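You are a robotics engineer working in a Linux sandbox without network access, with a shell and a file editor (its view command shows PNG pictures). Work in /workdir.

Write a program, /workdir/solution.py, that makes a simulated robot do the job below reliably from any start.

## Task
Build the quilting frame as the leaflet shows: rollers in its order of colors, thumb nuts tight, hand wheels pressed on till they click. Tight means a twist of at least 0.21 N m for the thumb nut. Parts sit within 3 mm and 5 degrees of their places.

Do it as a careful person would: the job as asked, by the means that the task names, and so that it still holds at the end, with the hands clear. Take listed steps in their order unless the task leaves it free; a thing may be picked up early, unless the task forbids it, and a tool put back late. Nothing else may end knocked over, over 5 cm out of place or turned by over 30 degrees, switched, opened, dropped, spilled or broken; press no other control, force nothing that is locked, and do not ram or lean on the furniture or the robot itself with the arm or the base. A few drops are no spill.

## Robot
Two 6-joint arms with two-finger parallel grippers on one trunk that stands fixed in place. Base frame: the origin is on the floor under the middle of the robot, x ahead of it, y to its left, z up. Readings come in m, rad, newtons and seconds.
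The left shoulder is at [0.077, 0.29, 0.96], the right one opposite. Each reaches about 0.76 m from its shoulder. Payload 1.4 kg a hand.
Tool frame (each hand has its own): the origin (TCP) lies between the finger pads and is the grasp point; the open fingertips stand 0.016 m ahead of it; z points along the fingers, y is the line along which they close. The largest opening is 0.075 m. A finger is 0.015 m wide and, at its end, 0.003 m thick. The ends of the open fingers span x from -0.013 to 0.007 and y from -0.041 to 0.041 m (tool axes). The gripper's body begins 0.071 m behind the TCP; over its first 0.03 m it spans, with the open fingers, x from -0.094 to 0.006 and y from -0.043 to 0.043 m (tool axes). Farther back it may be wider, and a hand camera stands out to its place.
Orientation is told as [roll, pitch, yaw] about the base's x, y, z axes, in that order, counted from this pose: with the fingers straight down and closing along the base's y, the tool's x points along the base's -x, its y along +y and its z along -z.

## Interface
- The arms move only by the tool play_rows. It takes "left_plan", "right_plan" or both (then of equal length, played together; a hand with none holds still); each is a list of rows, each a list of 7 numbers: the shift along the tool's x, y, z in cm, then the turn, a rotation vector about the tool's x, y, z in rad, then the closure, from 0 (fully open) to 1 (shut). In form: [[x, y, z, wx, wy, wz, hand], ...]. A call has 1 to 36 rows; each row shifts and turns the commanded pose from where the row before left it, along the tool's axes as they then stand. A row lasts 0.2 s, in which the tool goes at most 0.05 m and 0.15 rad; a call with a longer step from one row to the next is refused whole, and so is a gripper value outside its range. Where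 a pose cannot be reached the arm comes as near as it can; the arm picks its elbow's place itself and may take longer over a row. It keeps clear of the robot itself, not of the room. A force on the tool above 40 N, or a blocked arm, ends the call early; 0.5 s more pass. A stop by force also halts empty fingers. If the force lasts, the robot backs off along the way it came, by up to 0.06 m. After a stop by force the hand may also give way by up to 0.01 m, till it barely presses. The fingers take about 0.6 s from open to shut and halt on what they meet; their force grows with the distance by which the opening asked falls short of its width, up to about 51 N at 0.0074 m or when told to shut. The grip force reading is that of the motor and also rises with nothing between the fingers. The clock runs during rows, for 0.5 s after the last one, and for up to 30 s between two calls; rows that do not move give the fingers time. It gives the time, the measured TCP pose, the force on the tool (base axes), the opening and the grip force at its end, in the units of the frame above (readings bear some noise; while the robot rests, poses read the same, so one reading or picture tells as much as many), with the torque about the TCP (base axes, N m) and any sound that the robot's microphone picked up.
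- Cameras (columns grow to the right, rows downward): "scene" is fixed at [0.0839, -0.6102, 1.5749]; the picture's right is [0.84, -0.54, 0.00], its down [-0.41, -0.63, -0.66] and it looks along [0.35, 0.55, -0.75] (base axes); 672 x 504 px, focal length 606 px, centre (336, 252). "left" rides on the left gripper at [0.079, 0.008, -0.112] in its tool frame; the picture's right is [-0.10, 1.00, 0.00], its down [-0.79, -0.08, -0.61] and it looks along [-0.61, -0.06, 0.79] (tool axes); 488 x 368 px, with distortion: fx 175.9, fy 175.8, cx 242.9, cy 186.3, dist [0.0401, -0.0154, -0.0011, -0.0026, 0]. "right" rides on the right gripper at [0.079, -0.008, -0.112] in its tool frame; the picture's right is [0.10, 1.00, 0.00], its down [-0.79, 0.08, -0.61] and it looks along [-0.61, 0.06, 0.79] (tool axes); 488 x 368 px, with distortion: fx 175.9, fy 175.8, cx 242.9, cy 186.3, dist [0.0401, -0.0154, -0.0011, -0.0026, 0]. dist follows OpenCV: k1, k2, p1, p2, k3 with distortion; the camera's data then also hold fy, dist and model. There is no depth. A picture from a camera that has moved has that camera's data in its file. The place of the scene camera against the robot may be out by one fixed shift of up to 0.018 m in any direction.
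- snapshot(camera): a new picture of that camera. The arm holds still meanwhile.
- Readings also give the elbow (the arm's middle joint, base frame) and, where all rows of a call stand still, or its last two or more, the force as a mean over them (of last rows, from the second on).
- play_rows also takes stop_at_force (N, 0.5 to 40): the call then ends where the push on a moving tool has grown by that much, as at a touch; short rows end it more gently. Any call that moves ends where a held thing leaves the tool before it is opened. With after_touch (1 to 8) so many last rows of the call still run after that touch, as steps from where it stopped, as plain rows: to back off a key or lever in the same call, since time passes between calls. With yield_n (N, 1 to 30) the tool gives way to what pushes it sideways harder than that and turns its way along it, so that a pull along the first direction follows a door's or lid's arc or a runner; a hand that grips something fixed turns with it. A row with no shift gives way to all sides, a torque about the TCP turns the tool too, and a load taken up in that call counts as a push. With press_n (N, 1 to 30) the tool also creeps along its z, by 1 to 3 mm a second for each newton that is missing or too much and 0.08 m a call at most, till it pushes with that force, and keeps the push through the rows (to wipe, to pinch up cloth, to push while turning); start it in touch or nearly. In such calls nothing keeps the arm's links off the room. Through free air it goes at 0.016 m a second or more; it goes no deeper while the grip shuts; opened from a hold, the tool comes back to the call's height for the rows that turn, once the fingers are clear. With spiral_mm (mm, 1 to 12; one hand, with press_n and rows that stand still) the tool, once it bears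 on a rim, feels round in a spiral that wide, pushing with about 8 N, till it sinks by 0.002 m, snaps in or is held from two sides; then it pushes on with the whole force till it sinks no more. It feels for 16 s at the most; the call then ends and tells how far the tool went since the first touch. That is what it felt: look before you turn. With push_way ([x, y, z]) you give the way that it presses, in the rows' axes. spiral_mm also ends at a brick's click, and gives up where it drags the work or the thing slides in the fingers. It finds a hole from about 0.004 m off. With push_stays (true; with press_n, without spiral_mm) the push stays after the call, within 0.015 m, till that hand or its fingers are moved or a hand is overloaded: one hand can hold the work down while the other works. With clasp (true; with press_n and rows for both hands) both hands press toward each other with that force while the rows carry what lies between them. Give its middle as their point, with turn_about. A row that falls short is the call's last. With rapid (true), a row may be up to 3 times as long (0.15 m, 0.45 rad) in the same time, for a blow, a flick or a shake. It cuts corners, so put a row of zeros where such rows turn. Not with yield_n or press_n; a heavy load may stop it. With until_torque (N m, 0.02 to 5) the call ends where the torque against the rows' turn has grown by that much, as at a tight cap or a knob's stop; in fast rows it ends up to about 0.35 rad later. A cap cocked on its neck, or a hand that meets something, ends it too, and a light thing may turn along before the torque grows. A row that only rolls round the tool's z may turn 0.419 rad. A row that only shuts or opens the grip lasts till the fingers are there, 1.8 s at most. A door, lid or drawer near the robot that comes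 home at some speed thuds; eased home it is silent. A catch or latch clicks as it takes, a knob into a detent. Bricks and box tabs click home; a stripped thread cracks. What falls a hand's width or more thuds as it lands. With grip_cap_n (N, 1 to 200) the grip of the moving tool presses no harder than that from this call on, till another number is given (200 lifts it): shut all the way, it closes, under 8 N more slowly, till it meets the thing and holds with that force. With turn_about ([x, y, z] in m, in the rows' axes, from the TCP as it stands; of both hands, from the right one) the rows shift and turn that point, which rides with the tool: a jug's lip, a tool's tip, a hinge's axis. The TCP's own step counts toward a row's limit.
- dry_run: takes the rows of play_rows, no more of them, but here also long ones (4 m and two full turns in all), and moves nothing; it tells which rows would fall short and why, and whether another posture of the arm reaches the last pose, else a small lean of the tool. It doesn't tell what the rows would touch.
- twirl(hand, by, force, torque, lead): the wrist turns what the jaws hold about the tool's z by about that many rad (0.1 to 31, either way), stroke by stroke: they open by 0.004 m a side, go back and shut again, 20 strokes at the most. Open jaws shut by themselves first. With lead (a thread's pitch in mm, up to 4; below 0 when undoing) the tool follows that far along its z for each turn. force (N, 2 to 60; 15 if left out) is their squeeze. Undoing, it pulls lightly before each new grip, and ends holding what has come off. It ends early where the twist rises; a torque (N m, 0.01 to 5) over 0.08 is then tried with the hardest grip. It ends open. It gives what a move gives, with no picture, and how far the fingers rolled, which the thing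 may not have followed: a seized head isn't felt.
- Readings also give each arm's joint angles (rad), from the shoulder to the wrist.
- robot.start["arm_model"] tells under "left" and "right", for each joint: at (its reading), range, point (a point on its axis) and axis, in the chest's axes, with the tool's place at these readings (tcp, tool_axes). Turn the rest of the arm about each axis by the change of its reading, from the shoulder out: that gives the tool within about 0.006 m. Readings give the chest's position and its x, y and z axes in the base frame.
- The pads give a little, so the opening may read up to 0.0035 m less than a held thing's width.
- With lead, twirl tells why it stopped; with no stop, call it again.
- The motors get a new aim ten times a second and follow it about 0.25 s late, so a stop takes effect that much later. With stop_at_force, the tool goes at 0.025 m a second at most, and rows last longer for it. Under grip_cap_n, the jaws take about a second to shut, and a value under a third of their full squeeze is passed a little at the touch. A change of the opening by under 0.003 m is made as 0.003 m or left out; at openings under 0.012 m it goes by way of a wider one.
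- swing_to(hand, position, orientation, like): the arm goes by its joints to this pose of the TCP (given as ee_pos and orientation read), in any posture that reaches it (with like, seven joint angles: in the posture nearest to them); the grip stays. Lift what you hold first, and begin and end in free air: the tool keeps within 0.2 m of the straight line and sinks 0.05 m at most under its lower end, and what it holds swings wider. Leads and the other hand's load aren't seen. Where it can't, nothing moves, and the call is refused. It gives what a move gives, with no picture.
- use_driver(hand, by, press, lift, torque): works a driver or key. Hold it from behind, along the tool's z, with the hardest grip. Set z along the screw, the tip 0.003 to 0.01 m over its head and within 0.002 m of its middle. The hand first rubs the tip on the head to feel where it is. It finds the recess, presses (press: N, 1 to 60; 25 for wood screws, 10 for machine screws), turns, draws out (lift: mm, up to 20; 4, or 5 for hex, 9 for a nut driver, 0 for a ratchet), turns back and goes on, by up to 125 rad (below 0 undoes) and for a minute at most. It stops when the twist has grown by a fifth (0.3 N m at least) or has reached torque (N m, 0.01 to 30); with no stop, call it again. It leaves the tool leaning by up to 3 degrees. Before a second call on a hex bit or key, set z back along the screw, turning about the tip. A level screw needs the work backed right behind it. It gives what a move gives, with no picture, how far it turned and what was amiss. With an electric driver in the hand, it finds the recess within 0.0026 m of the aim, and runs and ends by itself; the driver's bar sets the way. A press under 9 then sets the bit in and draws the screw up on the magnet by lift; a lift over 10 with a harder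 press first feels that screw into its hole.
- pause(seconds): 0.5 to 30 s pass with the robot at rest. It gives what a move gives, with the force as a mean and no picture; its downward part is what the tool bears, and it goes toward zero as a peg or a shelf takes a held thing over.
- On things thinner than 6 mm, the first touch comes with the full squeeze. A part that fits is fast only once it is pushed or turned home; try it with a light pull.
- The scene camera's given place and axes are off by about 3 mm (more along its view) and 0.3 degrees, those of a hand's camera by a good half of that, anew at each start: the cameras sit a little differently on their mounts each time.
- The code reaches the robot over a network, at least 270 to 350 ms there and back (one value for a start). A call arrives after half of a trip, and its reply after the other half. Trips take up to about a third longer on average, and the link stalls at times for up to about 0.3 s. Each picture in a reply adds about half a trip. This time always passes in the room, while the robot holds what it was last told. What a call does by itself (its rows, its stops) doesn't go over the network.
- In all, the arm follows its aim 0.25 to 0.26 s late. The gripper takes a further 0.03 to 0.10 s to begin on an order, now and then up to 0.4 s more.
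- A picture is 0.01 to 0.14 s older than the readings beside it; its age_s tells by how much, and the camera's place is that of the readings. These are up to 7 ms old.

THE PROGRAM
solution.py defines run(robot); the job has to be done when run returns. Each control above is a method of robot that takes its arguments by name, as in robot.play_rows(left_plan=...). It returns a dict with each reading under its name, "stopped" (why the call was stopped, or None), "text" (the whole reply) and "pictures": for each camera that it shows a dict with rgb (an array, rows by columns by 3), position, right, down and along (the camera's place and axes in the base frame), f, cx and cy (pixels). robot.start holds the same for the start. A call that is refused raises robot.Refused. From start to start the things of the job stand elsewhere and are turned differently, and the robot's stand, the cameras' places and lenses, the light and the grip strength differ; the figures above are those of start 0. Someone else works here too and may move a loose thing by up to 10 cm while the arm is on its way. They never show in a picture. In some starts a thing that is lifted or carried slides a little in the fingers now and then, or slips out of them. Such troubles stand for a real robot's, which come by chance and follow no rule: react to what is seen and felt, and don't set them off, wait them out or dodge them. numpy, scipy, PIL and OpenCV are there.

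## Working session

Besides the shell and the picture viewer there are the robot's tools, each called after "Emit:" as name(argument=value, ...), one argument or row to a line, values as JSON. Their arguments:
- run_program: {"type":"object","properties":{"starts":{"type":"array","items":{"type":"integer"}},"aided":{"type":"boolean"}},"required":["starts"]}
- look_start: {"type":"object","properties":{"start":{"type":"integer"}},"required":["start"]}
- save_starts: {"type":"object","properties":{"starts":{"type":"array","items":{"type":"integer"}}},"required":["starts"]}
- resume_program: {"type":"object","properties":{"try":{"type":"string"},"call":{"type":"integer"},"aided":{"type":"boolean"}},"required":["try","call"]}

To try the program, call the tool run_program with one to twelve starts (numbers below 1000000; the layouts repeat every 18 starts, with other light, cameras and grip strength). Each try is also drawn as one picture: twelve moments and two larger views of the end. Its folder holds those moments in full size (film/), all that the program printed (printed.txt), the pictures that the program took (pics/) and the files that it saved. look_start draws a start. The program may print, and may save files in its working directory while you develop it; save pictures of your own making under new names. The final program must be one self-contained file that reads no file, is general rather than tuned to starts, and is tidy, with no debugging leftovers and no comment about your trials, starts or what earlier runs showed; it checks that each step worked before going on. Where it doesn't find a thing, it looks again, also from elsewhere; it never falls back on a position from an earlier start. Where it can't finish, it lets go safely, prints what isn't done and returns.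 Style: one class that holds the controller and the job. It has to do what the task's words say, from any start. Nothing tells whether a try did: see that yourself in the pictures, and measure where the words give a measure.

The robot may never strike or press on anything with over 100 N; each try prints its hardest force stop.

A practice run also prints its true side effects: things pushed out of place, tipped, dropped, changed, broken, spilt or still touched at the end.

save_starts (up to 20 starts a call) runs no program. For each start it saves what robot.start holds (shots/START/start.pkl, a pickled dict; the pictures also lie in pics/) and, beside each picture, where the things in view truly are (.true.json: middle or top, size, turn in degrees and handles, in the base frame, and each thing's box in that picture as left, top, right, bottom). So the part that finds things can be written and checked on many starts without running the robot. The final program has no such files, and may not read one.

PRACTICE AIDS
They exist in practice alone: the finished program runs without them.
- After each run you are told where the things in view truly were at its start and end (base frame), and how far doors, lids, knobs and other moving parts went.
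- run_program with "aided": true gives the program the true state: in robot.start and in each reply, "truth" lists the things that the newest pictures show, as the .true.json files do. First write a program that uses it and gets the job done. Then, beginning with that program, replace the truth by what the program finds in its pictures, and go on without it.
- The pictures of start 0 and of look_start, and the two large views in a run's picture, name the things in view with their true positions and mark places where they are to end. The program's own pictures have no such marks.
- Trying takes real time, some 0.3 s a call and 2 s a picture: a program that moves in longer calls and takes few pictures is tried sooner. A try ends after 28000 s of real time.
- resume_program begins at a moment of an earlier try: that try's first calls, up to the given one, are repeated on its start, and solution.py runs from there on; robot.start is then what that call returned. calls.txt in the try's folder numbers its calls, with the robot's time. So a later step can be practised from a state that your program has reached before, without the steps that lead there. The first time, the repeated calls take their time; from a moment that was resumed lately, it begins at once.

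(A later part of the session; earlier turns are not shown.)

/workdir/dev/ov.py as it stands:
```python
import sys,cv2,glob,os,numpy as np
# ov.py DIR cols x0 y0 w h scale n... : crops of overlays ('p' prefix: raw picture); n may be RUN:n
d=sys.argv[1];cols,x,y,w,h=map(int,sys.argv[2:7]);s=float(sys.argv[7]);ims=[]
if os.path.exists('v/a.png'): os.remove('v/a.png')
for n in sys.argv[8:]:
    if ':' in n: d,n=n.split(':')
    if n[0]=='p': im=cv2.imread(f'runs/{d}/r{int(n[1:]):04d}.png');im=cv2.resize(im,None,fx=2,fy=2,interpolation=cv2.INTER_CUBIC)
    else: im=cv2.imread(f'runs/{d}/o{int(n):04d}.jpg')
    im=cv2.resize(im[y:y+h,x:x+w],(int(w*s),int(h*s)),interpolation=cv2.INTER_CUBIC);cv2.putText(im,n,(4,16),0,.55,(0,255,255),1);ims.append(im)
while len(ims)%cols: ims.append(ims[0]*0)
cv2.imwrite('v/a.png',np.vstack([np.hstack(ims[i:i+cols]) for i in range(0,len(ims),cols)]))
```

```bash
cd /workdir && cat src/j_fit.py
```

```text
    # ------------------------------------------------------------ fitting parts

    def fetch(self, fitting):
        """Takes the handiest part for the fitting, by way of the table if no grasp serves both there and here."""
        for _ in range(6):
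            base, things = self.pose(self.base), self.loose(fitting.kind)
            things = [thing for thing in things if thing.parent is self.base] or things
            goal, rise = base @ fitting.goal, base[:3, :3] @ fitting.rise
            if not things:
                raise Trouble(f"no {fitting.kind} is to be found")
            plans = [self.plan_carry(t.kind, self.pose(t), goal, rise, self.obstacles([t]), self.arms.values())
                     for t in things]
            plan, thing = max(zip(plans, things), key=lambda pair: pair[0].merit)
            if plan.merit < 0.3:
                stop = max((self.plan_stopover(t, goal, rise) for t in things), key=lambda stop: stop.merit)
                if stop.merit > max(plan.merit, 0.1):
                    self.take(stop.thing, stop.plan)
                    self.set_down(stop.plan.arm, stop.drop @ stop.plan.goal, stop.rest @ stop.plan.goal)
                    continue
            if plan.merit < 0.15:
                break
            self.take(thing, plan)
            return plan
        raise Trouble(f"the {fitting.kind} lies where no hand can take it")

    def seat_near(self, thing, within):
        """The open fitting, if any, whose part would sit within this distance of the thing, and that part's pose."""
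        reach = 0.8 * SIZES[thing.kind] * (thing.kind not in ROUND)
        probes = [(-reach, 0, 0), (reach, 0, 0), (0, 0, 0.015 * (thing.kind not in COLORS))]
        actual = apply(inv(self.pose(self.base)) @ self.pose(thing), probes)
        for fitting in itertools.chain(*self.stages):
            for rest in fitting.rest @ TWINS[fitting.kind]:
                if fitting.kind == thing.kind and not fitting.thing and norm(apply(rest, probes) - actual).max() < within:
                    return fitting, rest
        return None

    def out_of_seat(self, thing, fitting, pose):
        """How far the farther end of a part stands back from this pose on its way in."""
        ends = np.outer((-1, 1), (SIZES[thing.kind] * 0.8 * (SIZES[thing.kind] > 0.05), 0, 0))
        actual = inv(self.pose(self.base)) @ self.pose(thing)
        return np.max((apply(actual, ends) - apply(pose, ends)) @ fitting.way)

    def check_frame(self, view):
        """Makes sure that the picture shows the frame where it is believed to be."""
        for sigma in (spread(8, 3), None):
            parts = [part for part in self.frame_parts() if not part.lost]
            if sum((part.match - 0.3) * part.shown for part in parts) > -6:
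                return
            if sigma is not None:
                self.loosen(self.base, sigma * RESTING)
                self.study(view)
        self.base.lost = True
        raise Trouble("the frame is no longer in its place")

    def feel_in(self, arm, way):
        """Lets the held part feel its way onto a stud or a journal whose tip it bears on."""
        push = self.reading(arm)[:3, :3].T @ -way
        self.note(self.robot.play_rows(**{arm.name + "_plan": [[0] * 6 + [1]] * 3}, press_n=4, spiral_mm=6,
                                       push_way=push.tolist()))
        arm.command, arm.trips, arm.bias = self.reading(arm), 0, np.zeros(6)
        self.look_at_held(arm)

    def insert(self, arm, fitting, twin):
        """Leads the held part along its steps; where it catches, feels for the way in or aims a little differently."""
        thing, miss = arm.held, np.eye(4)

        def target(pose):
            return self.tool_for(arm, self.pose(self.base) @ miss @ pose @ twin)

        self.travel(arm, target(fitting.approach[0]))
        for _ in range(4):
            self.check_frame(self.look_at_held(arm, 1.5, far=True))
            way = self.pose(self.base)[:3, :3] @ fitting.way
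            arm.way_out = way * (fitting.entry + 0.035)
            for pose in fitting.approach[1:]:
                self.step(arm, target(pose))
            self.look_at_held(arm, 0.3)
            for i, pose in enumerate(fitting.steps):
                self.step(arm, target(pose))
                if i in (4, len(fitting.steps) - 1):
                    self.look_at_held(arm, 0.5)
                if self.out_of_seat(thing, fitting, pose @ twin) > 0.0055:
                    break
            else:
                return
            print(f"The {thing.kind} catches on its way in.")
            if thing.kind in ROUND:
                self.feel_in(arm, way)
                if self.out_of_seat(thing, fitting, fitting.steps[-1] @ twin) < 0.0055:
                    return
            self.glide(arm, target(fitting.approach[0]), pace=0.008, still=2)
            miss = shift(*np.cross(fitting.way, self.rng.normal(0, 1.2 * MM, 3)))
        raise Trouble(f"the {thing.kind} does not go in")

    def put(self, fitting):
        """Fetches a part, puts it in its place and checks that it sits there."""
        plan = self.fetch(fitting)
        arm, thing = plan.arm, plan.arm.held
        if fitting.kind == "wheel":
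            self.press_wheel(arm, fitting, plan.goal)
        else:
            self.insert(arm, fitting, plan.goal)
        self.release(arm, self.base, self.pose(self.base) @ fitting.rest @ plan.goal)
        self.confirm(arm, thing, fitting, fitting.rest @ plan.goal)

    def confirm(self, arm, thing, fitting, rest):
        """Makes sure that the part sits in its place, by a second look from elsewhere if the first leaves doubt."""
        for attempt in range(3):
            self.attach(thing, self.base, spread(1.5, 1.5), self.pose(self.base) @ rest)
            self.study(self.snap(arm) if arm and not attempt else self.view_of(self.pose(thing)[:3, 3], distance=0.22))
            out = self.out_of_seat(thing, fitting, rest)
            self.seated = out, thing.match, thing.shown  # DEV
            if thing.match > 0.22 and out < 0.003:
                self.attach(thing, self.base, spread(0.6, 0.3) * RESTING, self.pose(self.base) @ rest)
                thing.seat, thing.left, fitting.thing = fitting.seat, THREAD, thing
                return
        thing.lost = thing.match <= 0.22
        raise Trouble(f"the {thing.kind} does not sit in its place")

    # ------------------------------------------------------------ thumb nuts

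    def plan_strokes(self, seat, bodies=None):
        """The arm and grasp that turn a nut best, and the angles at which a stroke begins and ends."""
        plans = []
        for arm in self.arms.values():
            merits = self.rate(arm, "nut", seat, LOW_HOVER * UP, TURNING_GAP, bodies)
            for merit, grasp in zip(merits, GRASPS["nut"]):
                length, first = longest_run(merit > 0.55)
                plans.append(Bag(arm=arm, grasp=grasp, merit=min(length / 18, 1) * (1 - 2 * grasp.cost),
                                 begin=(first + length - 1) * 10 * DEG, end=first * 10 * DEG))
        return max(plans, key=lambda plan: plan.merit)

    def swing(self, nut, plan, first, last, drag=(0, 0, 0), **options):
        """Turns the hand about the nut from one angle to another, and meanwhile shifts it by the drag."""
        count = int(abs(last - first) / 0.13) + 1
        axis = self.pose(self.base) @ shift(*nut.T[:3, 3])
        tools = between(axis, shift(*drag) @ axis, count) @ turn(Z, np.linspace(first, last, count + 1)[1:]) @ plan.grasp.pose
        self.play([(plan.arm, self.angles_for(plan.arm, tools) + plan.arm.bias)], still=1, **options)

    def stroke(self, nut, plan, drag):
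        """Grips the nut, turns it as far as the hand or the nut will go and lets go; gives the angle and if it stalled."""
        arm = plan.arm
        self.set_jaws([(arm, 0)])
        if not self.grips(arm):
            raise Trouble("the fingers miss a nut")
        held = inv(self.pose(arm.tool)) @ self.pose(nut)
        ahead = nut.left - (plan.begin - plan.end) / (2 * np.pi) * PITCH
        self.swing(nut, plan, plan.begin, plan.end, drag - MM * UP, pace=0.04 if ahead > 0.4 * PITCH else 0.01,
                   until_torque=1.7 * TIGHT)
        stalled = "torque" in (self.reply["stopped"] or "")
        moved = gap(self.pose(arm.tool) @ held, self.pose(nut))  # DEV
        turned = (0.5 - heading(inv(self.pose(nut)) @ self.pose(arm.tool) @ held)) % (2 * np.pi) - 0.5
        nut.left -= turned / (2 * np.pi) * PITCH
        nut.T[2, 3] = nut.seat[2, 3] + max(nut.left, 0)
        self.loosen(self.base, spread(2, 0.7) * RESTING)
        self.say("  stroke turned %.2f left %.2f" % (turned, nut.left * 1e3), stalled, self.reply[arm.name + "_wrist_torque"], "drag", drag * 1e3, "moved", moved[:3] * 1e3)  # DEV
        self.set_jaws([(arm, jaws_for(plan.grasp, TURNING_GAP))])
        return turned, stalled

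    def tighten(self, nut):
        """Runs the nut down its thread till it twice withstands well over the twist that is asked.

        The loose frame creeps under the strokes, so each is aimed afresh and draws it back toward where it stood.
        """
        plan = self.plan_strokes(self.pose(self.base) @ nut.seat, self.obstacles([nut]))
        if plan.begin - plan.end < 35 * DEG:
            raise Trouble("no hand has room to turn a nut")
        plan.start = turn(Z, plan.begin - heading(nut.T))
        arm, stalls, nut.left = plan.arm, 0, max(nut.left, 0)
        self.park(self.other(arm))
        self.reach_for(nut, plan, LOW_HOVER)
        anchor, pull = self.pose(nut)[:3, 3], np.zeros(3)
        while nut.left > -THREAD:
            crept = (self.pose(nut)[:3, 3] - anchor) * (1, 1, 0)
            pull = np.clip(pull - 0.25 * crept, -0.003, 0.003)
            turned, stalled = self.stroke(nut, plan, np.clip(pull - 0.5 * crept, -0.005, 0.005))
            stalls = stalls + 1 if stalled and turned < 0.7 else int(stalled)
            if stalls == 2:
                break
            self.swing(nut, plan, plan.begin - turned, plan.begin)
            self.check_frame(self.look(arm))
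            self.step(arm, self.pose(nut) @ plan.start @ plan.grasp.pose)
        self.withdraw([arm])
        self.check_frame(self.look(arm))
        if stalls < 2 or nut.left > 2 * PITCH:
            raise Trouble("a nut does not go down its thread")

    # ------------------------------------------------------------ hand wheels

    def back_frame(self, arm, x):
        """Sets the shut fingers against the left side of the frame, across from a wheel; gives where they touch."""
        face = shift(x, STUD_Y + 0.01, CHEEK_TOP + RAIL_HEIGHT / 2) @ turn(X, -90 * DEG)
        poses = (face @ TWINS["wheel"] @ BACKING.pose[:, None]).reshape(-1, 4, 4)
        base = self.pose(self.base)
        merit = self.judge(arm, base @ shift(0, 0.008, 0) @ poses, base[:3, :3] @ RIGHT * -0.03, 0, self.obstacles())
        if merit.max() < 0.15:
            return None
        pose = poses[merit.argmax()]
        self.travel(arm, base @ shift(0, 0.03, 0) @ pose, 0)
        arm.way_out = base[:3, :3] @ RIGHT * -0.03
        for out in (0.012, 0.003):
            self.check_frame(self.look(arm))
            self.step(arm, self.pose(self.base) @ shift(0, out, 0) @ pose)
        return pose

    def press_wheel(self, arm, fitting, twin):
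        """Presses the held wheel on, harder and harder, while the other hand pushes back as hard."""
        helper, wheel = self.other(arm), arm.held
        self.travel(arm, self.tool_for(arm, self.pose(self.base) @ fitting.approach[0] @ twin))
        backing = self.back_frame(helper, fitting.seat[0, 3])
        self.insert(arm, fitting, twin)
        self.heard = ""
        for force in (8, 15, 21, 27, 32, 36, 40, 43, 46, 49, 52):
            base = self.pose(self.base)
            push = -force * base[:3, :3] @ fitting.way
            goal = self.tool_for(arm, base @ fitting.seat @ twin)
            courses = [(arm, [self.angles_for(arm, goal) + self.strain(arm, self.pose(wheel)[:3, 3], push)])]
            if backing is not None:
                tip = apply(self.pose(helper.tool), (0, 0, FINGERTIP))
                courses.append((helper, [self.angles_for(helper, base @ backing) + self.strain(helper, tip, -push)]))
            going = self.play(courses, pace=0.003, still=2)
            self.say("press", force, "out %.1f" % (1e3 * self.out_of_seat(wheel, fitting, fitting.seat @ twin)), self.reply["right_ft_force"], self.reply["left_ft_force"], (gap(self.pose(arm.tool), goal) * U).round(1), backing is not None and (gap(self.pose(helper.tool), base @ backing) * U).round(1))  # DEV
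            clicked = "snap" in self.heard or "click" in self.heard
            if clicked or not going or norm(gap(self.pose(arm.tool), goal)[:3]) > 0.02:
                break
        self.relax([arm, helper])
        self.loosen(self.base, spread(2, 0.7) * RESTING)
        self.withdraw([helper])
        self.look_at_held(arm)
        if not clicked:
            raise Trouble("the wheel does not click")

    # ------------------------------------------------------------ the whole job

    def lose(self, arm):
        """Takes note that what the hand held has fallen."""
        self.attach(arm.held, None, SLACK)
        arm.held.lost, arm.held = True, None

    def free_hands(self):
        """Gets both hands out of the work and empty; what they still hold goes back on the table."""
        for arm in self.arms.values():
            if arm.held and not self.grips(arm):
                self.lose(arm)
            if not arm.held and arm.closure == 1 and arm.opening > 0.005:
                self.relax([arm])
                self.set_jaws([(arm, arm.opening + 2 * RELEASE_GAP)])
            self.withdraw([arm])
        for arm in self.arms.values():
            if arm.held:
                self.park(self.other(arm))
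                self.put_aside(arm)

    def put_aside(self, arm):
        """Lays what the hand holds on the table nearby, upright if the grasp allows."""
        thing = arm.held
        drops, rests, tolls = self.free_places(thing, DROPS.get(thing.kind, []))
        tolls = tolls + 0.3 * norm((rests - self.pose(thing))[:, :3, 3]) + 0.4 * (rests[:, 2, 2] < 0.9)
        drops, rests = ((poses[:, None] @ TWINS[thing.kind]).reshape(-1, 4, 4) for poses in (drops, rests))
        tools, tolls = self.tool_for(arm, drops), np.repeat(tolls, len(TWINS[thing.kind]))
        likely = np.argsort(tolls - self.judge(arm, tools, HOVER * UP))[:600]
        merit = self.judge(arm, tools[likely], HOVER * UP, jaws_for(arm.grasp, RELEASE_GAP), self.obstacles())
        best = likely[np.argmax(merit - tolls[likely])]
        self.set_down(arm, drops[best], rests[best])

    def find_fallen(self, thing, views):
        """Looks for a part in any way that it may lie on the table or the frame, or on its way into a seat."""
        kind, base = thing.kind, self.pose(self.base)
        rests = [(rest, None) for rest in RESTS[kind]]
        hints = [base @ pose for fitting in itertools.chain(*self.stages) if fitting.kind == kind and not fitting.thing
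                 for pose in (fitting.rest, *fitting.steps[4::2])]
        if kind != "base" and not self.base.lost:
            rests += [(shift(0, 0, height) @ rest, (base, (0.125, 0.135)))
                      for height in (BOARD_TOP, CHEEK_TOP, RAIL_TOP) for rest in LIES[kind]]
        self.find([thing], views, rests, hints, RESTING if kind == "base" else 1)

    def find_again(self, thing):
        """Looks for a lost thing, first round the place where it was last and then all over the table."""
        views, last = [], self.pose(thing)[:3, 3]
        for wide in (last[2] < TABLE - 0.01, True, True):
            if wide:
                fresh = self.sweep(self.rng.uniform(-0.5, 0.5, 6))
            else:
                fresh = [self.view_of(np.r_[last[:2], TABLE], yaw) for yaw in (-0.5, 0.5)]
                for arm in self.arms.values():
                    self.park(arm)
                fresh.append(self.snap())
            views += [self.study(view) for view in fresh]
            for search in (self.find_fallen, self.find_fallen, lambda *_: self.search_for(thing.kind, views)):
                search(thing, views)
                if not thing.lost:
                    views.append(self.study(self.view_of(self.pose(thing)[:3, 3], distance=0.22)))
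                    thing.lost = thing.shown > 5 and thing.match < 0.4
                    if not thing.lost:
                        return

    def take_stock(self, thing):
        """Notes if a part that was found again lies on the frame, or has even dropped into its seat."""
        local = inv(self.pose(self.base)) @ self.pose(thing)
        if np.abs(local[:2, 3]).max() < 0.14 and local[2, 3] > BOARD_TOP / 2:
            self.attach(thing, self.base, spread(1, 1))
        seat = self.seat_near(thing, 0.003)
        if seat and thing.kind != "wheel":
            self.confirm(None, thing, *seat)

    def recover(self):
        self.free_hands()
        for thing in self.things:
            if thing.lost and thing.kind in PARTS:
                self.find_again(thing)
                if not thing.lost and thing is not self.base:
                    self.take_stock(thing)

    def persist(self, action, *arguments, tries=7):
        """Does a step; after a mishap it puts things in order and tries again."""
        for attempt in range(tries):
            try:
                if attempt:
                    self.recover()
                return action(*arguments)
            except Trouble as trouble:
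                print(f"Mishap: {trouble}.")
                if attempt == tries - 1:
                    raise

    def arrange(self, stage):
        """Slides the frame to where the stage is easy; the last stage is done at its first place if may be."""
        self.slide_frame(self.best_stand(stage, self.home if stage is self.stages[-1] else self.pose(self.base)))

    def install(self, fitting):
        if fitting.thing is None:
            self.put(fitting)
        if fitting.kind == "nut":
            self.tighten(fitting.thing)
        fitting.done = True

    def clear_hands(self):
        self.free_hands()
        for arm in self.arms.values():
            self.park(arm)

    def assemble(self):
        if not self.stages:
            self.survey()
        for stage in self.stages:
            if stage is not self.stages[0] and not any(fitting.done for fitting in stage):
                self.persist(self.arrange, stage)
            for fitting in stage:
                if not fitting.done:
                    self.persist(self.install, fitting)

    def build(self):
        """Does the job, leaves the hands clear whatever comes of it, and tells what is not done."""
        for part in (self.assemble, self.clear_hands):
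            try:
                if part == self.assemble or self.table:
                    part()
            except (Trouble, self.robot.Refused) as trouble:
                print(f"Giving up: {trouble}.")
        missing = [fitting.kind for stage in self.stages for fitting in stage if not fitting.done]
        if self.stages and not missing:
            print("The quilting frame is built.")
        else:
            print(f"Not done: {', '.join(missing) or 'all of the frame'}.")
```

```bash
cd /workdir && cat dev/harness.py dev/mk.sh dev/x0.py dev/off.py dev/sum.py dev/f.sh dev/lg.sh dev/tr.py dev/ed.py dev/rp.py dev/r1.py dev/q9.py; nproc; free -g
```

```text
# ================= dev harness
import pickle, time, json, os
np.set_printoptions(precision=3, suppress=True, linewidth=200, legacy="1.25")
U = np.array([1e3]*3+[180/np.pi]*3)
LOG = open('log.txt', 'w')
def log(*a): print(*a, file=LOG, flush=True)
KIND = {'frame base':'base','side cheek':'cheek','cap rail':'rail','washer':'washer','hand wheel':'wheel','thumb nut':'nut'}
def true_pose(t):
    k = KIND.get(t['name'], t['name'].split()[0]); c = t['centre']
    T = shift(c[0], c[1], t['foot_top_z'][0]) @ turn(Z, (t['yaw']+90)*DEG)
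    if k in COLORS: T = shift(*c) @ turn(Z, (t['yaw']+90)*DEG) @ shift(.0065, 0, 0)
    return k, T
class Proxy:
    def __init__(s, r, n=0): s.r = r; s.n = n; s.start = r.start; s.Refused = r.Refused; s.truth = r.start.get('truth'); s.rec = []
    def __getattr__(s, name):
        f = getattr(s.r, name)
        def call(**kw):
            s.n += 1; r = f(**kw)
            if r.get('truth'): s.truth = r['truth']
            s.rec.append((s.n, name, kw, {k: v for k, v in r.items() if k != 'pictures'}))
            extra = {k: v for k, v in r.items() if 'sound' in k or 'heard' in k}
            if r.get('stopped') or extra: log('   !!', s.n, name, r.get('stopped'), extra)
            return r
        return call
class Dev(Builder):
    save_views = True
    def __getstate__(s): return {k: v for k, v in vars(s).items() if k not in ('robot', 'fetch', 'loose')}
    def say(s, *a): log(f'[{s.robot.n} t={s.reply.get("t",0):.0f} w={time.time()-T0:.0f}]', *a)
    def checkpoint(s, name):
        s.say('CHECKPOINT', name); st = s.__getstate__(); st.pop('views', 0); st['reply'] = {k: v for k, v in s.reply.items() if k != 'pictures'}
        pickle.dump((s.robot.n, st), open(f'ck_{name}.pkl', 'wb'))
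    def note(s, r):
        super().note(r)
        if s.robot.rec: s.robot.rec[-1][3]['plant'] = {n: (posture(a.foot, a.command), a.angles, levers(a.foot, a.angles, s.reading(a)[:3,3], np.array(r[n+'_ft_force']), np.array(r[n+'_wrist_torque']))) for n, a in s.arms.items()}
    def find_again(s, t):
        s.checkpoint('lost%d' % s.robot.n); super().find_again(t); s.say('FIND', t.kind, 'lost' if t.lost else (t.T[:3,3], t.T[2,:3]), ['%.2f/%.2f' % (o.match, o.merit) for o in s.offers[:4]]); s.compare(t)
    def slide_frame(s, T):
        s.say('SLIDE', (T[:2,3], round(heading(T)/DEG)), sorted([round(m, 2) for m, _ in getattr(s, 'options', [])])[-1:]); super().slide_frame(T); s.compare(s.base)
    def set_down(s, arm, T, R): s.say('SETDOWN', T[:3,3], T[2,:3], R[2,:3]); super().set_down(arm, T, R)
    def plan_strokes(s, seat, bodies=None):
        p = super().plan_strokes(seat, bodies)
        if not bodies: return p
        s.say('STROKES', p.arm.name, 'span %.0f tilt %.0f' % ((p.begin-p.end)/DEG, np.arccos(-p.grasp.pose[2,2])/DEG)); return p
    def stroke(s, nut, plan, drag):
        s.compare(s.base); return super().stroke(nut, plan, drag)
    def feel_in(s, arm, way):
        super().feel_in(arm, way); s.say('FEEL', (inv(s.pose(s.base)) @ s.pose(arm.held))[:3,3]*1e3, [v for k, v in s.reply.items() if 'first touch' in k])
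    def install(s, f):
        super().install(f); s.checkpoint('k%d' % sum(g.done for st in s.stages for g in st))
    def survey(s):
        super().survey(); s.say('lost', [t.kind for t in s.things if t.lost]); s.checkpoint('survey')
    def put(s, f):
        s.say('PUT', f.kind, f.seat[:3,3]); super().put(f); s.say('SEATED', f.kind, 'out %.1f match %.2f shown %.0f' % (s.seated[0]*1e3, *s.seated[1:])); s.compare(f.thing)
    def snap(s, arm=None):
        v = super().snap(arm); v.n = s.robot.n; v.truth = s.robot.truth; return v
    def absorb(s, view, camera, *a):
        A = s.pose(camera); held = [(a.held, a.held.T) for a in s.arms.values() if a.held]
        super().absorb(view, camera, *a)
        s.say('look', view.n, view.arm.name if view.arm else 'scene', 'jump', gap(view.T, A)*U, ' '.join('%s%.0f/%.0f' % (t.kind[:2], t.match*10, t.shown) for t in s.things if not t.lost and t.shown > 3),
              *['held moved %s' % (gap(t.T, T)*U) for t, T in held])
        if s.save_views:
            k = 2; im = cv2.resize(view.rgb[..., ::-1].astype(np.uint8), None, fx=k, fy=k, interpolation=cv2.INTER_CUBIC)
            for e, r in view.edges:
                for p, x in zip((e.pixels+.5)*k-.5, np.abs(r)):
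                    if abs(p).max() < 5000: cv2.circle(im, tuple(np.rint(p*8).astype(int)), 6, (0,255,0) if x < .5 else (0,255,255) if x < 1 else (0,0,255), -1, cv2.LINE_AA, 3)
            cv2.imwrite(f'o{view.n:04d}.jpg', im[::-1, ::-1] if view.arm else im, [1, 88])
    def steer(s, arm, T, **o):
        r = super().steer(arm, T, **o)
        s.say('  steer', arm.name[0], 'err', (gap(s.pose(arm.tool), T)*U).round(1), 'F', s.reply[arm.name+'_ft_force'], 'z %.1f' % ((s.pose(arm.tool)[2,3]-TABLE)*1e3))
        return r
    def take(s, thing, plan):
        s.say('TAKE', thing.kind, s.pose(thing)[:3,3], plan.arm.name, 'merit %.2f' % plan.merit, plan.grasp.pose[:3,3]*1e3, 'w %.0f tilt %.0f' % (plan.grasp.width*1e3, np.arccos(-(s.pose(thing) @ plan.start @ plan.grasp.pose)[2,2])/DEG))
        super().take(thing, plan); s.compare(thing)
    def release(s, arm, *a):
        t = arm.held; s.compare(t); super().release(arm, *a)
    def set_jaws(s, openings, **o):
        super().set_jaws(openings, **o)
        s.say('  jaws', [(a.name[0], round(w, 4), a.opening, s.reply[a.name+'_gripper_force']) for a, w in openings])
    def compare(s, thing):
        c = [true_pose(t) + (t,) for t in s.robot.truth or []]; c = [x for x in c if x[0] == thing.kind]
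        if c:
            P = s.pose(thing); _, T, t = min(c, key=lambda x: norm(x[1][:3,3]-P[:3,3]))
            s.say('  truth', thing.kind, 'belief-true', ((P[:3,3]-T[:3,3])*1e3).round(1), 'yaw %.1f' % (heading(P)/DEG), *[v for k, v in t.items() if k not in ('box','size','name')])
T0 = time.time()
_print = print
def print(*a, **k):
    if 'file' in k: return _print(*a, **k)
    log('PRINT', *a); _print(*a)
def upgrade(b):
    for st, new in zip(b.stages, make_stages([f.kind for f in b.stages[1]])):
        for f, g in zip(st, new): vars(f).update({k: v for k, v in vars(g).items() if k not in ('thing', 'done')})
    for a in b.arms.values(): vars(a).setdefault('grasp', None)
def begin(robot, ck=None):
    if ck:
        n, st = pickle.load(open(ck, 'rb')); b = Dev.__new__(Dev); vars(b).update(st); b.robot = Proxy(robot, n)
        for a in b.arms.values(): vars(a).setdefault('trips', 5); vars(a).setdefault('way_out', None); vars(b).setdefault('heard', '')
        vars(b.table).setdefault('backdrop', [box((b.table.near, b.table.near + 0.5), both(1), (-0.03, 0), 'table'), b.table.fence[-1]]); upgrade(b)
        return b
    return Dev(Proxy(robot))
def run(robot):
    import traceback
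    def miss(f):
        st = pickle.load(open(f, 'rb'))[1]; s = robot.start
        if 'left_ee_pos' in s: return sum(norm(np.subtract(s[n + '_ee_pos'], st['reply'][n + '_ee_pos'])) for n in ARMS)
        return min([norm((links(a.foot, a.angles)[-1] @ a.mount)[:3, 3] - s['pictures'][n]['position']) for n, a in st['arms'].items() if n in s['pictures']] + [0.002])
    ck = min(CK, key=miss) if CK else None; log('CK', ck)
    b = begin(robot, ck)
    try: script(b)
    except Exception: log(traceback.format_exc()); print(traceback.format_exc()[-500:])
    finally: pickle.dump(b.robot.rec, open('rec.pkl', 'wb'))
#!/bin/bash
# mk.sh script.py [checkpoint ...]  -> solution.py (dev build); the checkpoint is picked by the robot's time
cd /workdir; cat src/[a-y]_*.py dev/harness.py $1 > solution.py; shift
python3 - "$@" <<P
import pickle,numpy,sys
cks={}
for f in sys.argv[1:]:
    n,st=pickle.load(open(f,'rb')); print(f,'call',n); cks['/workdir/'+f]=(st['reply']['t'],list(st['reply']['left_ee_pos']))
open('solution.py','a').write('CK=%r\n'%cks)
P
python3 -m py_compile solution.py
def script(b): b.build()
import os,sys,glob
os.chdir('/workdir/v')
src=''.join(open(f).read() for f in sorted(glob.glob('/workdir/src/[a-y]_*.py')))+open('/workdir/dev/harness.py').read()
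exec(compile(src,'all','exec'))
os.chdir('/workdir')
def load(ck):
    n,st=pickle.load(open(ck,'rb'));b=Dev.__new__(Dev);vars(b).update(st);b.robot=Bag(n=n,truth=None);upgrade(b);return b
import sys,re
for d in sys.argv[1:]:
    out=[];
    for l in open(d+'/log.txt'):
        m=re.match(r'\[(\d+) ',l); n=m.group(1) if m else ''
        if ' DROP ' in l: out.append('\n  %s D %s'%(n,' '.join(l.split('DROP ')[1].split()[:2])))
        elif ' FIND ' in l:
            s=l.split('FIND ')[1]; v=re.findall(r'-?\d+\.\d*',s); out.append(' F(%s)'%('lost' if 'lost' in s else '%s %s z%s up%s'%(v[0],v[1],v[2],v[5])))
        elif ' TAKE ' in l: out.append(' T'+l.split(' w ')[1].split()[0]+'/'+l.split()[-1])
        elif 'SETDOWN' in l: out.append(' S')
        elif 'RESULT' in l: out.append(' => '+l.split('RESULT ')[1].split()[0]+' |')
        elif 'Mishap' in l: out.append(' !')
    print(d[-7:],''.join(out))
#!/bin/bash
# f.sh RUN pattern after [nth] [width]: compact log from the nth match of pattern on
n=$(grep -nE "$2" /workdir/runs/$1/log.txt | sed -n ${4:-1}p | cut -d: -f1); b=${6:-0}
sed -n "$((n-b)),$((n+$3))p" /workdir/runs/$1/log.txt | sed -E 's/ jump \[[^]]*\].*(held moved)/ \1/; s/ t=[0-9]+ w=[0-9]+//; s/ +/ /g' | cut -c1-${5:-150}
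#!/bin/bash
# lg.sh RUN [from] [count]: compact log
sed -E 's/ jump \[[^]]*\].*(held moved)/ \1/; s/ t=[0-9]+ w=[0-9]+//; s/ +/ /g' /workdir/runs/$1/log.txt | grep -v 'jump' | awk -v a=${2:-0} '{n=$1; gsub(/[^0-9]/,"",n); if ($1=="!!") n=$2; if (n=="" || n+0>=a) print}' | cut -c1-${4:-210} | head -${3:-100}
import sys,pickle
# tr.py RUN name n...
rec=pickle.load(open(f'/workdir/runs/{sys.argv[1]}/rec.pkl','rb'))
for n,name,kw,r in rec:
    if str(n) in sys.argv[3:]:
        for t in r.get('truth') or []:
            if any(s in t['name'] for s in sys.argv[2].split(',')): print(n,{k:v for k,v in t.items() if k not in('box',)})
def sub(f,*pairs):
    f='/workdir/'+f;s=open(f).read()
    for a,b in pairs:
        assert s.count(a)>=1,(f,a); s=s.replace(a,b)
    open(f,'w').write(s)
def cut(f,a,b,new):
    f='/workdir/'+f;s=open(f).read();i=s.index(a);j=s.index(b,i) if b else len(s)
    open(f,'w').write(s[:i]+new+s[j:])
exec(open('/workdir/dev/off.py').read())
def pictures(run):
    rec=pickle.load(open(f'/workdir/runs/{run}/rec.pkl','rb'))
    files=[f for f in sorted(glob.glob(f'/workdir/runs/{run}/pics/*.png'),key=lambda f:int(os.path.basename(f).split('_')[0])) if not os.path.basename(f).startswith('000_')]
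    snaps=[r for r in rec if r[1]=='snapshot']; assert len(snaps)<=len(files),(len(snaps),len(files))
    files=files[len(files)-len(snaps):]
    return rec,{r[0]:f for r,f in zip(snaps,files)}
def picture(f):
    p=json.load(open(f[:-4]+'.json')); p['rgb']=cv2.imread(f)[...,::-1]; return p
class Done(Exception): pass
class Replay:
    """Gives the recorded replies; an extra snapshot that the record lacks raises Skip."""
    def __init__(s,run,n,last=10**9): s.all,s.pics=pictures(run); s.by={r[0]:r for r in s.all}; s.n=n; s.truth=None; s.rec=[]; s.last=last; s.Refused=Done
    def next(s,name):
        s.n+=1
        if s.n>s.last or s.n not in s.by: raise Done()
        n,nm,kw,r=s.by[s.n]; assert nm==name,(s.n,nm,name)
        if r.get('truth'): s.truth=r['truth']
        return kw,dict(r)
    def snapshot(s,camera):
        kw,r=s.next('snapshot'); assert kw['camera']==camera; r['pictures']={camera:picture(s.pics[s.n])}; return r
    def play_rows(s,**k): return s.next('play_rows')[1]
exec(open('/workdir/dev/rp.py').read())
# replay one put and report narrow and wide matches of the held thing
class R(Dev):
    save_views=False
    def look(s,arm=None):
        if arm is None and s.robot.by.get(s.robot.n+1,(0,0,{}))[2].get('camera')!='scene': return None
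        return super().look(arm)
    def snap(s,arm=None):
        if arm is None and s.robot.by.get(s.robot.n+1,(0,0,{}))[2].get('camera')!='scene': return s.lastv
        s.lastv=super().snap(arm); return s.lastv
    def old(s,arm,slide=1):
        thing,pads=arm.held,arm.lens.T[:3,:3].T
        if slide>1:
            s.loosen(thing,slide*spread((1,.1,1),(.1,1.5,.1)),pads); T=thing.T; view=s.look(arm); m=thing.match; T1=thing.T; before=s.remember(); out=[]
            for k in range(2):
                s.loosen(thing,spread((5,.3,5),(.3,7,.3)),pads); s.study(view); d=gap(thing.T,T1); out+=['%.2f'%thing.match,(np.r_[pads.T@d[:3],pads.T@d[3:]]*U)[[0,2,4]].round(1)]; s.restore(*before)
            _print(s.robot.n,thing.kind,'shown %.0f narrow %.2f wide'%(thing.shown,m),*out); return view
        return super().look_at_held(arm,slide)
for a in sys.argv[1:]:
    run,ck,last=a.split(':'); b=load(f'runs/{run}/ck_{ck}.pkl'); b.__class__=R; b.robot=Replay(run,b.robot.n,int(last)); os.chdir('/workdir/v')
    try: b.assemble()
    except (Done,AssertionError) as e: _print('end',b.robot.n,e)
    os.chdir('/workdir')
exec(open('/workdir/dev/off.py').read())
import time
# offline: lay a part down fallen and walk the stopover chain
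def chain(b,thing,f):
    base=b.pose(b.base); goal,rise=base@f.goal,base[:3,:3]@f.rise; out=[]
    for k in range(6):
        t0=time.time()
        p=b.plan_carry(thing.kind,b.pose(thing),goal,rise,b.obstacles([thing]),b.arms.values())
        if p.merit<0.3:
            s=b.plan_stopover(thing,goal,rise)
            if s.merit>max(p.merit,.1):
                q=s.plan; t1=(b.pose(thing)@q.start@q.grasp.pose); t2=s.drop@q.goal@q.grasp.pose
                out.append('%s w%.0f m%.2f/%.2f tilt%.0f>%.0f @(%.2f %.2f) roll%.0f>%.0f %.0fs'%(q.arm.name[0],q.grasp.width*1e3,s.merit,q.merit,np.arccos(-t1[2,2])/DEG,np.arccos(-t2[2,2])/DEG,*s.rest[:2,3],np.arccos(s.drop[2,2])/DEG,np.arccos(min(1,s.rest[2,2]))/DEG,time.time()-t0))
                thing.T=s.rest@q.goal; continue
        out.append('FINAL %.2f'%p.merit); break
    return out
if __name__=='__main__':
    rng=np.random.default_rng(int(sys.argv[5]) if len(sys.argv)>5 else 0)
    for n in range(int(sys.argv[4])):
        b=load(sys.argv[1]); kind=sys.argv[2]; roll=float(sys.argv[3])
        thing=b.loose(kind)[0]; f=[f for st in b.stages for f in st if f.kind==kind and not f.done][0]
        lifted=[(shift(0,0,.03)@T,s) for T,s in b.obstacles([thing])]
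        p0=thing.T[:2,3].copy()
        while True:
            T=shift(*(p0+rng.normal(0,.05,2)),TABLE)@turn(Z,rng.uniform(-.6,.6)+np.pi*rng.integers(2) if SIZES[kind]>.05 else rng.uniform(0,6.28))@resting(SHAPES[kind],roll)
            if clearance(apply(T,SKINS[kind])+.03*UP,lifted).min()>.008 and T[0,3]>.39 and T[1,3]>-.45: break
        thing.T=T; print(kind,T[:2,3],round(heading(T)/DEG),*chain(b,thing,f),sep=' | ',flush=True)
2
               total        used        free      shared  buff/cache   available
Mem:               3           0           3           0           0           3
Swap:              0           0           0
```

```bash
cd /workdir && cat dev/x11.py && python3 dev/sum.py runs/028_start57 runs/028_start58 runs/028_start63 runs/028_start59 runs/028_start55 && dev/lg.sh 028_start57 60 70 190 | grep -v steer
```

```text
# deliberate drops and their recovery
def drop(b, f, mode, rng):
    plan = b.persist(b.fetch, f, tries=3); arm = plan.arm; thing = arm.held; T0 = b.pose(arm.tool)
    T1 = b.tool_for(arm, b.pose(b.base) @ f.approach[0] @ plan.goal)
    for k in range(200):
        if mode == 'top': T = shift(*rng.normal(0, .003, 2), 0) @ T1
        elif mode == 'mid': T = between(T0, T1, 10)[rng.integers(2, 8) if f.kind in ('cheek', 'rail') + COLORS else rng.integers(0, 3)]; T[2, 3] = TABLE + rng.uniform(.13, .19)
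        else: T = shift(0, 0, .02) @ T0 @ turn(X, rng.choice([-1, 1]) * rng.uniform(.4, .8)) @ turn(Y, rng.uniform(-.7, .7) * (f.kind in ROUND))
        a = b.angles_for(arm, T)[None]
        if comfort(a)[0] > .4 and room(arm.root.T, posture(arm.root.T, T[None]), .05, b.obstacles(), b.load(arm))[0] > .9: break
    else: T = T0
    b.travel(arm, T); b.say('DROP', f.kind, mode, b.pose(thing)[:3, 3], b.pose(thing)[2, :3])
    b.set_jaws([(arm, arm.opening + .012)]); b.set_jaws([(arm, 0)]); b.checkpoint('drop%d' % b.robot.n)
    b.recover()
def script(b):
    b.survey(); rng = np.random.default_rng(int(abs(b.base.T[0, 3]) * 1e6))
    F = {}
    for f in itertools.chain(*b.stages): F.setdefault(f.kind, []).append(f)
    def attempt(f, mode, full):
        try:
            drop(b, f, mode, rng)
            if full: b.persist(b.install, f, tries=4)
            else:
                t = b.persist(b.fetch, f, tries=4).arm.held; b.say('GOT', t.kind); b.persist(b.free_hands, tries=3)
            b.say('RESULT ok', f.kind, mode)
        except Trouble as e:
            b.say('RESULT FAILED', f.kind, mode, e)
            try: b.persist(b.free_hands, tries=3)
            except Trouble: pass
            for t in b.things:
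                if t.lost and t.kind in PARTS: t.kind = 'leaflet'
    first = rng.integers(2)
    for i in (0, 1):
        if i == first: attempt(F['cheek'][i], rng.choice(['roll', 'mid', 'top']), True)
        else:
            try: b.persist(b.install, F['cheek'][i], tries=3)
            except Trouble as e: b.say('RESULT FAILED plain cheek', e)
    for kind in ['rail', *rng.permutation(['nut', 'wheel', 'washer', rng.choice(COLORS)])[:3]]:
        kind = str(kind); f = F[kind][-1 if kind in ROUND and kind != 'wheel' else 0]
        if kind == 'nut': f = F[kind][-1]
        if kind == 'washer': f = F[kind][2]
        loose = b.loose
        mode = rng.choice(['roll', 'mid'])
        chosen = b.loose(kind)[:1]
        b.fetch = lambda f, c=chosen: only(b, f, c)
        attempt(f, mode, False); del b.fetch
def only(b, f, chosen):
    others = [t for t in b.loose(f.kind) if t is not chosen[0]]
    b.loose = lambda kind: pick(b, kind, chosen)
    try: return Builder.fetch(b, f)
    finally: del b.loose
def pick(b, kind, chosen):
    import sys
    things = Builder.loose(b, kind)
    return [t for t in things if t is chosen[0]] if sys._getframe(2).f_code.co_name == 'fetch' else things
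start57  T20/55
  27 D cheek roll F(0.49 -0.199 z0.75 up0.021) T20/55 => ok | T55/5 S T45/25 ! T45/25 ! T45/20 ! => FAILED | T20/45 ! T20/45
  129 D rail mid F(0.553 0.009 z0.757 up1.) T20/25 S ! S ! S ! => FAILED | S ! S ! S ! T27/45
  174 D nut roll S => FAILED | S ! S ! S ! ! ! ! => FAILED | T22/0 ! T22/0 ! T22/0 ! => FAILED |
start58  T20/55
  28 D cheek roll F(0.535 -0.2 z0.751 up0.032) T20/55 => ok | ! ! ! => FAILED | T20/45
  81 D rail mid F(0.55 -0.225 z0.741 up1.) T20/45 S => ok | T31/20 S T31/20 S T31/20 S T31/20 S T31/20 S T31/20 S ! T31/20 S T31/20 S T31/20 S T31/20 S T31/20 S T31/20 S ! T31/20 S T31/20 S T31/20 S T31/20 S T31/20 S T31/20 S ! => FAILED | T22/0
  446 D washer roll F(lost) ! F(0.648 0.068 z0.828 up1.) T22/45 ! T22/46 ! T22/46 ! => FAILED | T27/5
  576 D nut roll F(0.478 -0.431 z0.756 up-0.997) T27/40 S T27/35 S => ok |
start63  T20/50 T20/20
  90 D cheek top S => FAILED | T20/45
  104 D rail roll F(0.656 -0.358 z0.738 up1.) T20/45 S => ok | ! ! ! => FAILED | T31/15 S T31/30
  164 D wheel roll F(lost) ! F(lost) ! F(lost) ! F(lost) ! => FAILED | T27/0 ! T27/0 ! T27/0 ! => FAILED |
start59  T20/50
  45 D cheek mid F(0.552 -0.039 z0.758 up1.) T20/40 => ok | T20/20 T20/45
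  132 D rail roll F(0.58 -0.384 z0.75 up-0.02) T14/15 S T14/0 S T14/0 S T14/0 S T14/0 S T14/0 S ! T14/0 S T14/0 S T14/0 S T14/0 S T14/0 S T14/0 S ! T14/0 S T14/0 S T14/0 S T14/0 S T14/0 S T14/0 S ! T14/0 S T14/0 S T14/0 S T14/0 S T14/0 S T14/0 S ! => FAILED | T31/15 S T31/20
  636 D wheel mid F(0.696 0.326 z0.752 up0.184) T31/46 S ! F(0.408 0.058 z0.74 up0.998) T31/29 S => ok | T22/5
  732 D washer mid F(0.699 -0.156 z0.763 up0.993) T22/47 ! F(lost) ! F(0.505 0.311 z0.741 up0.999) T22/18 S => ok | T27/0
  853 D nut roll F(0.39 -0.437 z0.757 up-1.) T27/40 S T27/35 S => ok |
start55  T20/55
  28 D cheek roll F(0.485 -0.169 z0.75 up-0.001) T20/55 => ok | T45/45 S T20/20 T20/45
  133 D rail roll F(0.613 -0.394 z0.739 up1.) T20/45 S => ok | T27/0
  173 D nut mid F(0.586 -0.335 z0.756 up-1.) ! ! ! ! => FAILED | T22/20
  195 D washer roll F(0.523 0.481 z0.739 up0.999) ! ! ! ! => FAILED | T31/25 S T31/20 S T31/25 S T31/20 S T31/25 S T31/20 S ! T31/25 S T31/20 S T31/20 S T31/20 S T31/25 S T31/20 S ! T31/25 S T31/20 S T31/20 S T31/20 S T31/20 S T31/20 S ! => FAILED |
CK None
[60] look 60 right held moved [ 0.004 -0.017 0.079 -0.111 0.01 -0.012]
[67] look 67 right held moved [-0.05 0.285 -0.187 0.233 0. -0.002]
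[67] truth cheek belief-true [ 7.5 -7.1 0.1] yaw -1.0 [0.551, 0.103, 0.787] -91.0 0 [0.759, 0.814]
[68] jaws [('r', 0.03, 0.0298, 0.1)]
[70] SEATED cheek out 0.7 match 0.87 shown 79
[70] truth cheek belief-true [ 7.3 -9. -0.1] yaw -1.1 [0.551, 0.104, 0.785] -91.0 0 [0.758, 0.813]
[70] CHECKPOINT k1
[70] RESULT ok cheek roll
[70] PUT cheek [ 0. -0.1 0.018]
[70] TAKE cheek [ 0.49 -0.199 0.75 ] right merit 0.85 [-28.128 9.549 27.5 ] w 55 tilt 5
[78] jaws [('r', 0, 0.0547, 52.8)]
[80] look 80 right held moved [-0.419 -0.43 0.306 -0.076 -0.091 -0.265]
[80] truth cheek belief-true [ 0.1 -33.1 10.6] yaw 163.9 [0.493, -0.167, 0.814] 92.0 90 [0.804, 0.825]
[80] SETDOWN [ 0.501 -0.253 0.75 ] [0. 1. 0.] [0. 1. 0.]
[83] look 82 right held moved [-0.008 -0.16 0.064 -0.232 0.069 0.124]
[83] look 83 scene held moved [-0.016 0.051 0.034 0.019 -0.036 -0.043]
[83] look 82 right held moved [-0.018 -0.128 0.053 -0.103 -0.086 -0.022]
[83] look 83 scene held moved [-0.011 0.053 0.018 0.015 -0.038 -0.051]
[83] look 83 scene held moved [ 0.07 1.905 -3.04 -0.534 -0.106 -0.055]
[83] look 82 right held moved [-0.099 -1.764 2.725 0.144 -0.036 -0.005]
[83] HELD cheek [(91.2, array([-0. , -0.1, 0.1, -0.2, 0. , 0.1])), (81.4, array([-0. , -0.1, 0.1, -0.1, -0.1, -0.1])), (78.7, array([-0. , 0.1, -0.3, -0.4, -0.1, -0.1]))]
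[83] look 82 right held moved [ 0. -0.022 -0.01 0.008 -0.013 0.003]
[86] truth cheek belief-true [ 5.6 -35. 10.2] yaw 178.9 [0.498, -0.218, 0.751] 106.0 90 [0.74, 0.761]
[87] jaws [('r', 0.065, 0.0646, 0.1)]
[89] TAKE cheek [ 0.504 -0.252 0.75 ] right merit 0.53 [ 29. -10.876 57.606] w 45 tilt 25
PRINT Mishap: the fingers do not get down beside the cheek.
[98] PUT cheek [ 0. -0.1 0.018]
[98] TAKE cheek [ 0.504 -0.252 0.75 ] right merit 0.52 [ 29. -10.876 57.606] w 45 tilt 25
PRINT Mishap: the fingers do not get down beside the cheek.
[107] PUT cheek [ 0. -0.1 0.018]
[107] TAKE cheek [ 0.503 -0.255 0.75 ] right merit 0.52 [ 29. -11.276 56.55 ] w 45 tilt 20
PRINT Mishap: the fingers do not get down beside the cheek.
[114] RESULT FAILED plain cheek the fingers do not get down beside the cheek
[114] TAKE rail [ 0.56 -0.324 0.74 ] right merit 0.82 [-27.071 0. 19.263] w 20 tilt 45
 !! 117 play_rows stopped in row 15 (right hand): the force on the tool passed its limit at 51 N (the readings are from after the stop); the commanded pose is now the measured one {}
PRINT Mishap: the right hand was stopped: stopped in row 15 (right hand): the force on the tool passed its limit at 51 N (the readings are from after the stop); the commanded pose is now the
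[118] TAKE rail [ 0.56 -0.325 0.74 ] right merit 0.83 [-27.071 0. 19.263] w 20 tilt 45
[126] jaws [('r', 0, 0.0186, 52.9)]
[128] look 128 right held moved [-0.048 -0.667 0.4 -0.287 0.002 0.012]
[128] truth rail belief-true [ 7.2 -7.2 0.9] yaw 0.8 [0.555, -0.318, 0.813] -89.0 0 [0.806, 0.821]
[129] DROP rail mid [0.556 0.012 0.854] [-0.006 -0.013 1. ]
 !! 130 play_rows None {'heard': 'thud'}
[130] jaws [('r', 0.0306, 0.0307, 0.2)]
[131] jaws [('r', 0, 0.0, 40.9)]
[131] CHECKPOINT drop131
```

```bash
cd /workdir && dev/f.sh 028_start57 "TAKE cheek \[ 0.504 -0.252" 16 1 200; dev/f.sh 028_start57 "TAKE rail" 6 1 260; grep -n '!!' runs/028_start57/log.txt | cut -c1-230; python3 dev/ov.py 028_start57 2 200 150 600 480 1 91 94 96 118; ls runs/028_start57 | head -80 | tr '\n' ' '
```

```text
[89] TAKE cheek [ 0.504 -0.252 0.75 ] right merit 0.53 [ 29. -10.876 57.606] w 45 tilt 25
[91] look 91 right jump [-2.376 -1.248 0.053 -0.212 -0.301 -0.153] ba7/48 ch6/9 ch9/193 ra8/207 cr3/4
[93] steer r err [-12.5 -6.1 1.6 -1.2 2.7 -0.1] F [-3.7, -1.9, 0.8] z 42.6
[94] look 94 right jump [ 0.928 -0.167 0.08 0.422 -0.135 0.129] ba7/184 ch9/224 ra8/144
[95] steer r err [-9.2 -7.2 6.3 -1.9 2.2 0.4] F [2.2, 1.8, 4.5] z 37.3
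[96] steer r err [ -8.5 -10.5 14. -3.8 1.9 1. ] F [-6.6, -2.0, 9.9] z 34.9
PRINT Mishap: the fingers do not get down beside the cheek.
[98] PUT cheek [ 0. -0.1 0.018]
[98] TAKE cheek [ 0.504 -0.252 0.75 ] right merit 0.52 [ 29. -10.876 57.606] w 45 tilt 25
[100] look 100 right jump [ 0.119 1.522 -1.024 0.167 -0.142 0.055] ba8/143 ch8/165 ra9/185 ra8/113
[102] steer r err [-3.1 2. 4.3 0.7 1.8 -0.3] F [2.7, 1.7, 0.6] z 45.5
[103] look 103 right jump [-1.979 -0.277 0.28 -0.1 -0.034 0.037] ba6/214 ch9/229 ra7/127
[104] steer r err [-9.4 -5.5 5.9 -1.7 2.3 -0.5] F [7.4, 4.4, 2.8] z 37.0
[105] steer r err [-9.6 -6.1 13.8 -2.8 2.3 0. ] F [4.3, 3.9, 9.2] z 34.8
PRINT Mishap: the fingers do not get down beside the cheek.
[107] PUT cheek [ 0. -0.1 0.018]
[107] TAKE cheek [ 0.503 -0.255 0.75 ] right merit 0.52 [ 29. -11.276 56.55 ] w 45 tilt 20
[114] TAKE rail [ 0.56 -0.324 0.74 ] right merit 0.82 [-27.071 0. 19.263] w 20 tilt 45
[116] look 116 right jump [ 0.636 0.656 -1.008 0.036 -0.193 0.058] ba7/200 ch2/12 ch7/111 ra8/217 ra6/28
 !! 117 play_rows stopped in row 15 (right hand): the force on the tool passed its limit at 51 N (the readings are from after the stop); the commanded pose is now the measured one {}
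PRINT Mishap: the right hand was stopped: stopped in row 15 (right hand): the force on the tool passed its limit at 51 N (the readings are from after the stop); the commanded pose is now the measured one.
[118] TAKE rail [ 0.56 -0.325 0.74 ] right merit 0.83 [-27.071 0. 19.263] w 20 tilt 45
[120] look 120 right jump [-0.334 1.346 0.471 -0.013 0.034 -0.044] ba8/134 ch9/17 ch9/158 ra8/94 ra7/121 nu8/19 nu7/16 nu5/58
[122] steer r err [-0.2 -0.2 -1.7 -0.1 0.3 0.1] F [-1.0, 0.1, 3.5] z 32.6
141:   !! 117 play_rows stopped in row 15 (right hand): the force on the tool passed its limit at 51 N (the readings are from after the stop); the commanded pose is now the measured one {}
153:   !! 130 play_rows None {'heard': 'thud'}
175:   !! 151 play_rows stopped in row 15 (left hand): the force on the tool passed its limit at 40 N (the readings are from after the stop); the commanded pose is now the measured one {}
178:   !! 152 play_rows stopped in row 9 (left hand): the force on the tool passed its limit at 42 N (the readings are from after the stop); the commanded pose is now the measured one {}
189:   !! 156 play_rows stopped in row 2 (left hand): the force on the tool passed its limit at 42 N (the readings are from after the stop); the commanded pose is now the measured one {}
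194:   !! 159 play_rows stopped in row 8 (left hand): the force on the tool passed its limit at 50 N (the readings are from after the stop); the commanded pose is now the measured one {}
197:   !! 160 play_rows stopped in row 9 (left hand): the force on the tool passed its limit at 46 N (the readings are from after the stop); the commanded pose is now the measured one {}
200:   !! 161 play_rows stopped in row 7 (left hand): the force on the tool passed its limit at 43 N (the readings are from after the stop); the commanded pose is now the measured one {}
212:   !! 175 play_rows None {'heard': 'thud, thud'}
217:   !! 178 play_rows stopped in row 36 (left hand): the force on the tool passed its limit at 42 N (the readings are from after the stop); the commanded pose is now the measured one {}
220:   !! 179 play_rows stopped in row 7 (left hand): the force on the tool passed its limit at 42 N (the readings are from after the stop); the commanded pose is now the measured one {}
223:   !! 180 play_rows stopped in row 7 (left hand): the force on the tool passed its limit at 42 N (the readings are from after the stop); the commanded pose is now the measured one {}
238:   !! 187 play_rows stopped in row 3 (left hand): the force on the tool passed its limit at 43 N (the readings are from after the stop); the commanded pose is now the measured one {}
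248:   !! 194 play_rows stopped in row 24 (left hand): the arm was blocked (forearm on something outside); the commanded pose is now the measured one {}
calls.txt ck_drop131.pkl ck_drop176.pkl ck_drop29.pkl ck_k1.pkl ck_lost131.pkl ck_lost29.pkl ck_survey.pkl film film.png log.txt o0001.jpg o0004.jpg o0006.jpg o0008.jpg o0011.jpg o0013.jpg o0015.jpg o0016.jpg o0018.jpg o0021.jpg o0026.jpg o0032.jpg o0034.jpg o0036.jpg o0038.jpg o0040.jpg o0043.jpg o0048.jpg o0050.jpg o0051.jpg o0054.jpg o0060.jpg o0067.jpg o0070.jpg o0072.jpg o0075.jpg o0080.jpg o0082.jpg o0083.jpg o0089.jpg o0091.jpg o0094.jpg o0100.jpg o0103.jpg o0109.jpg o0112.jpg o0116.jpg o0120.jpg o0123.jpg o0128.jpg o0134.jpg o0136.jpg o0138.jpg o0140.jpg o0142.jpg o0145.jpg o0150.jpg o0154.jpg o0155.jpg o0165.jpg o0168.jpg o0173.jpg o0182.jpg o0183.jpg o0190.jpg o0193.jpg pics printed.txt rec.pkl solution.py [ WARN:0@0.018] global loadsave.cpp:275 findDecoder imread_('runs/028_start57/o0096.jpg'): can't open/read file: check file path/integrity
Traceback (most recent call last):
  File "/workdir/dev/ov.py", line 9, in <module>
    im=cv2.resize(im[y:y+h,x:x+w],(int(w*s),int(h*s)),interpolation=cv2.INTER_CUBIC);cv2.putText(im,n,(4,16),0,.55,(0,255,255),1);ims.append(im)
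                  ~~^^^^^^^^^^^^^
TypeError: 'NoneType' object is not subscriptable
```

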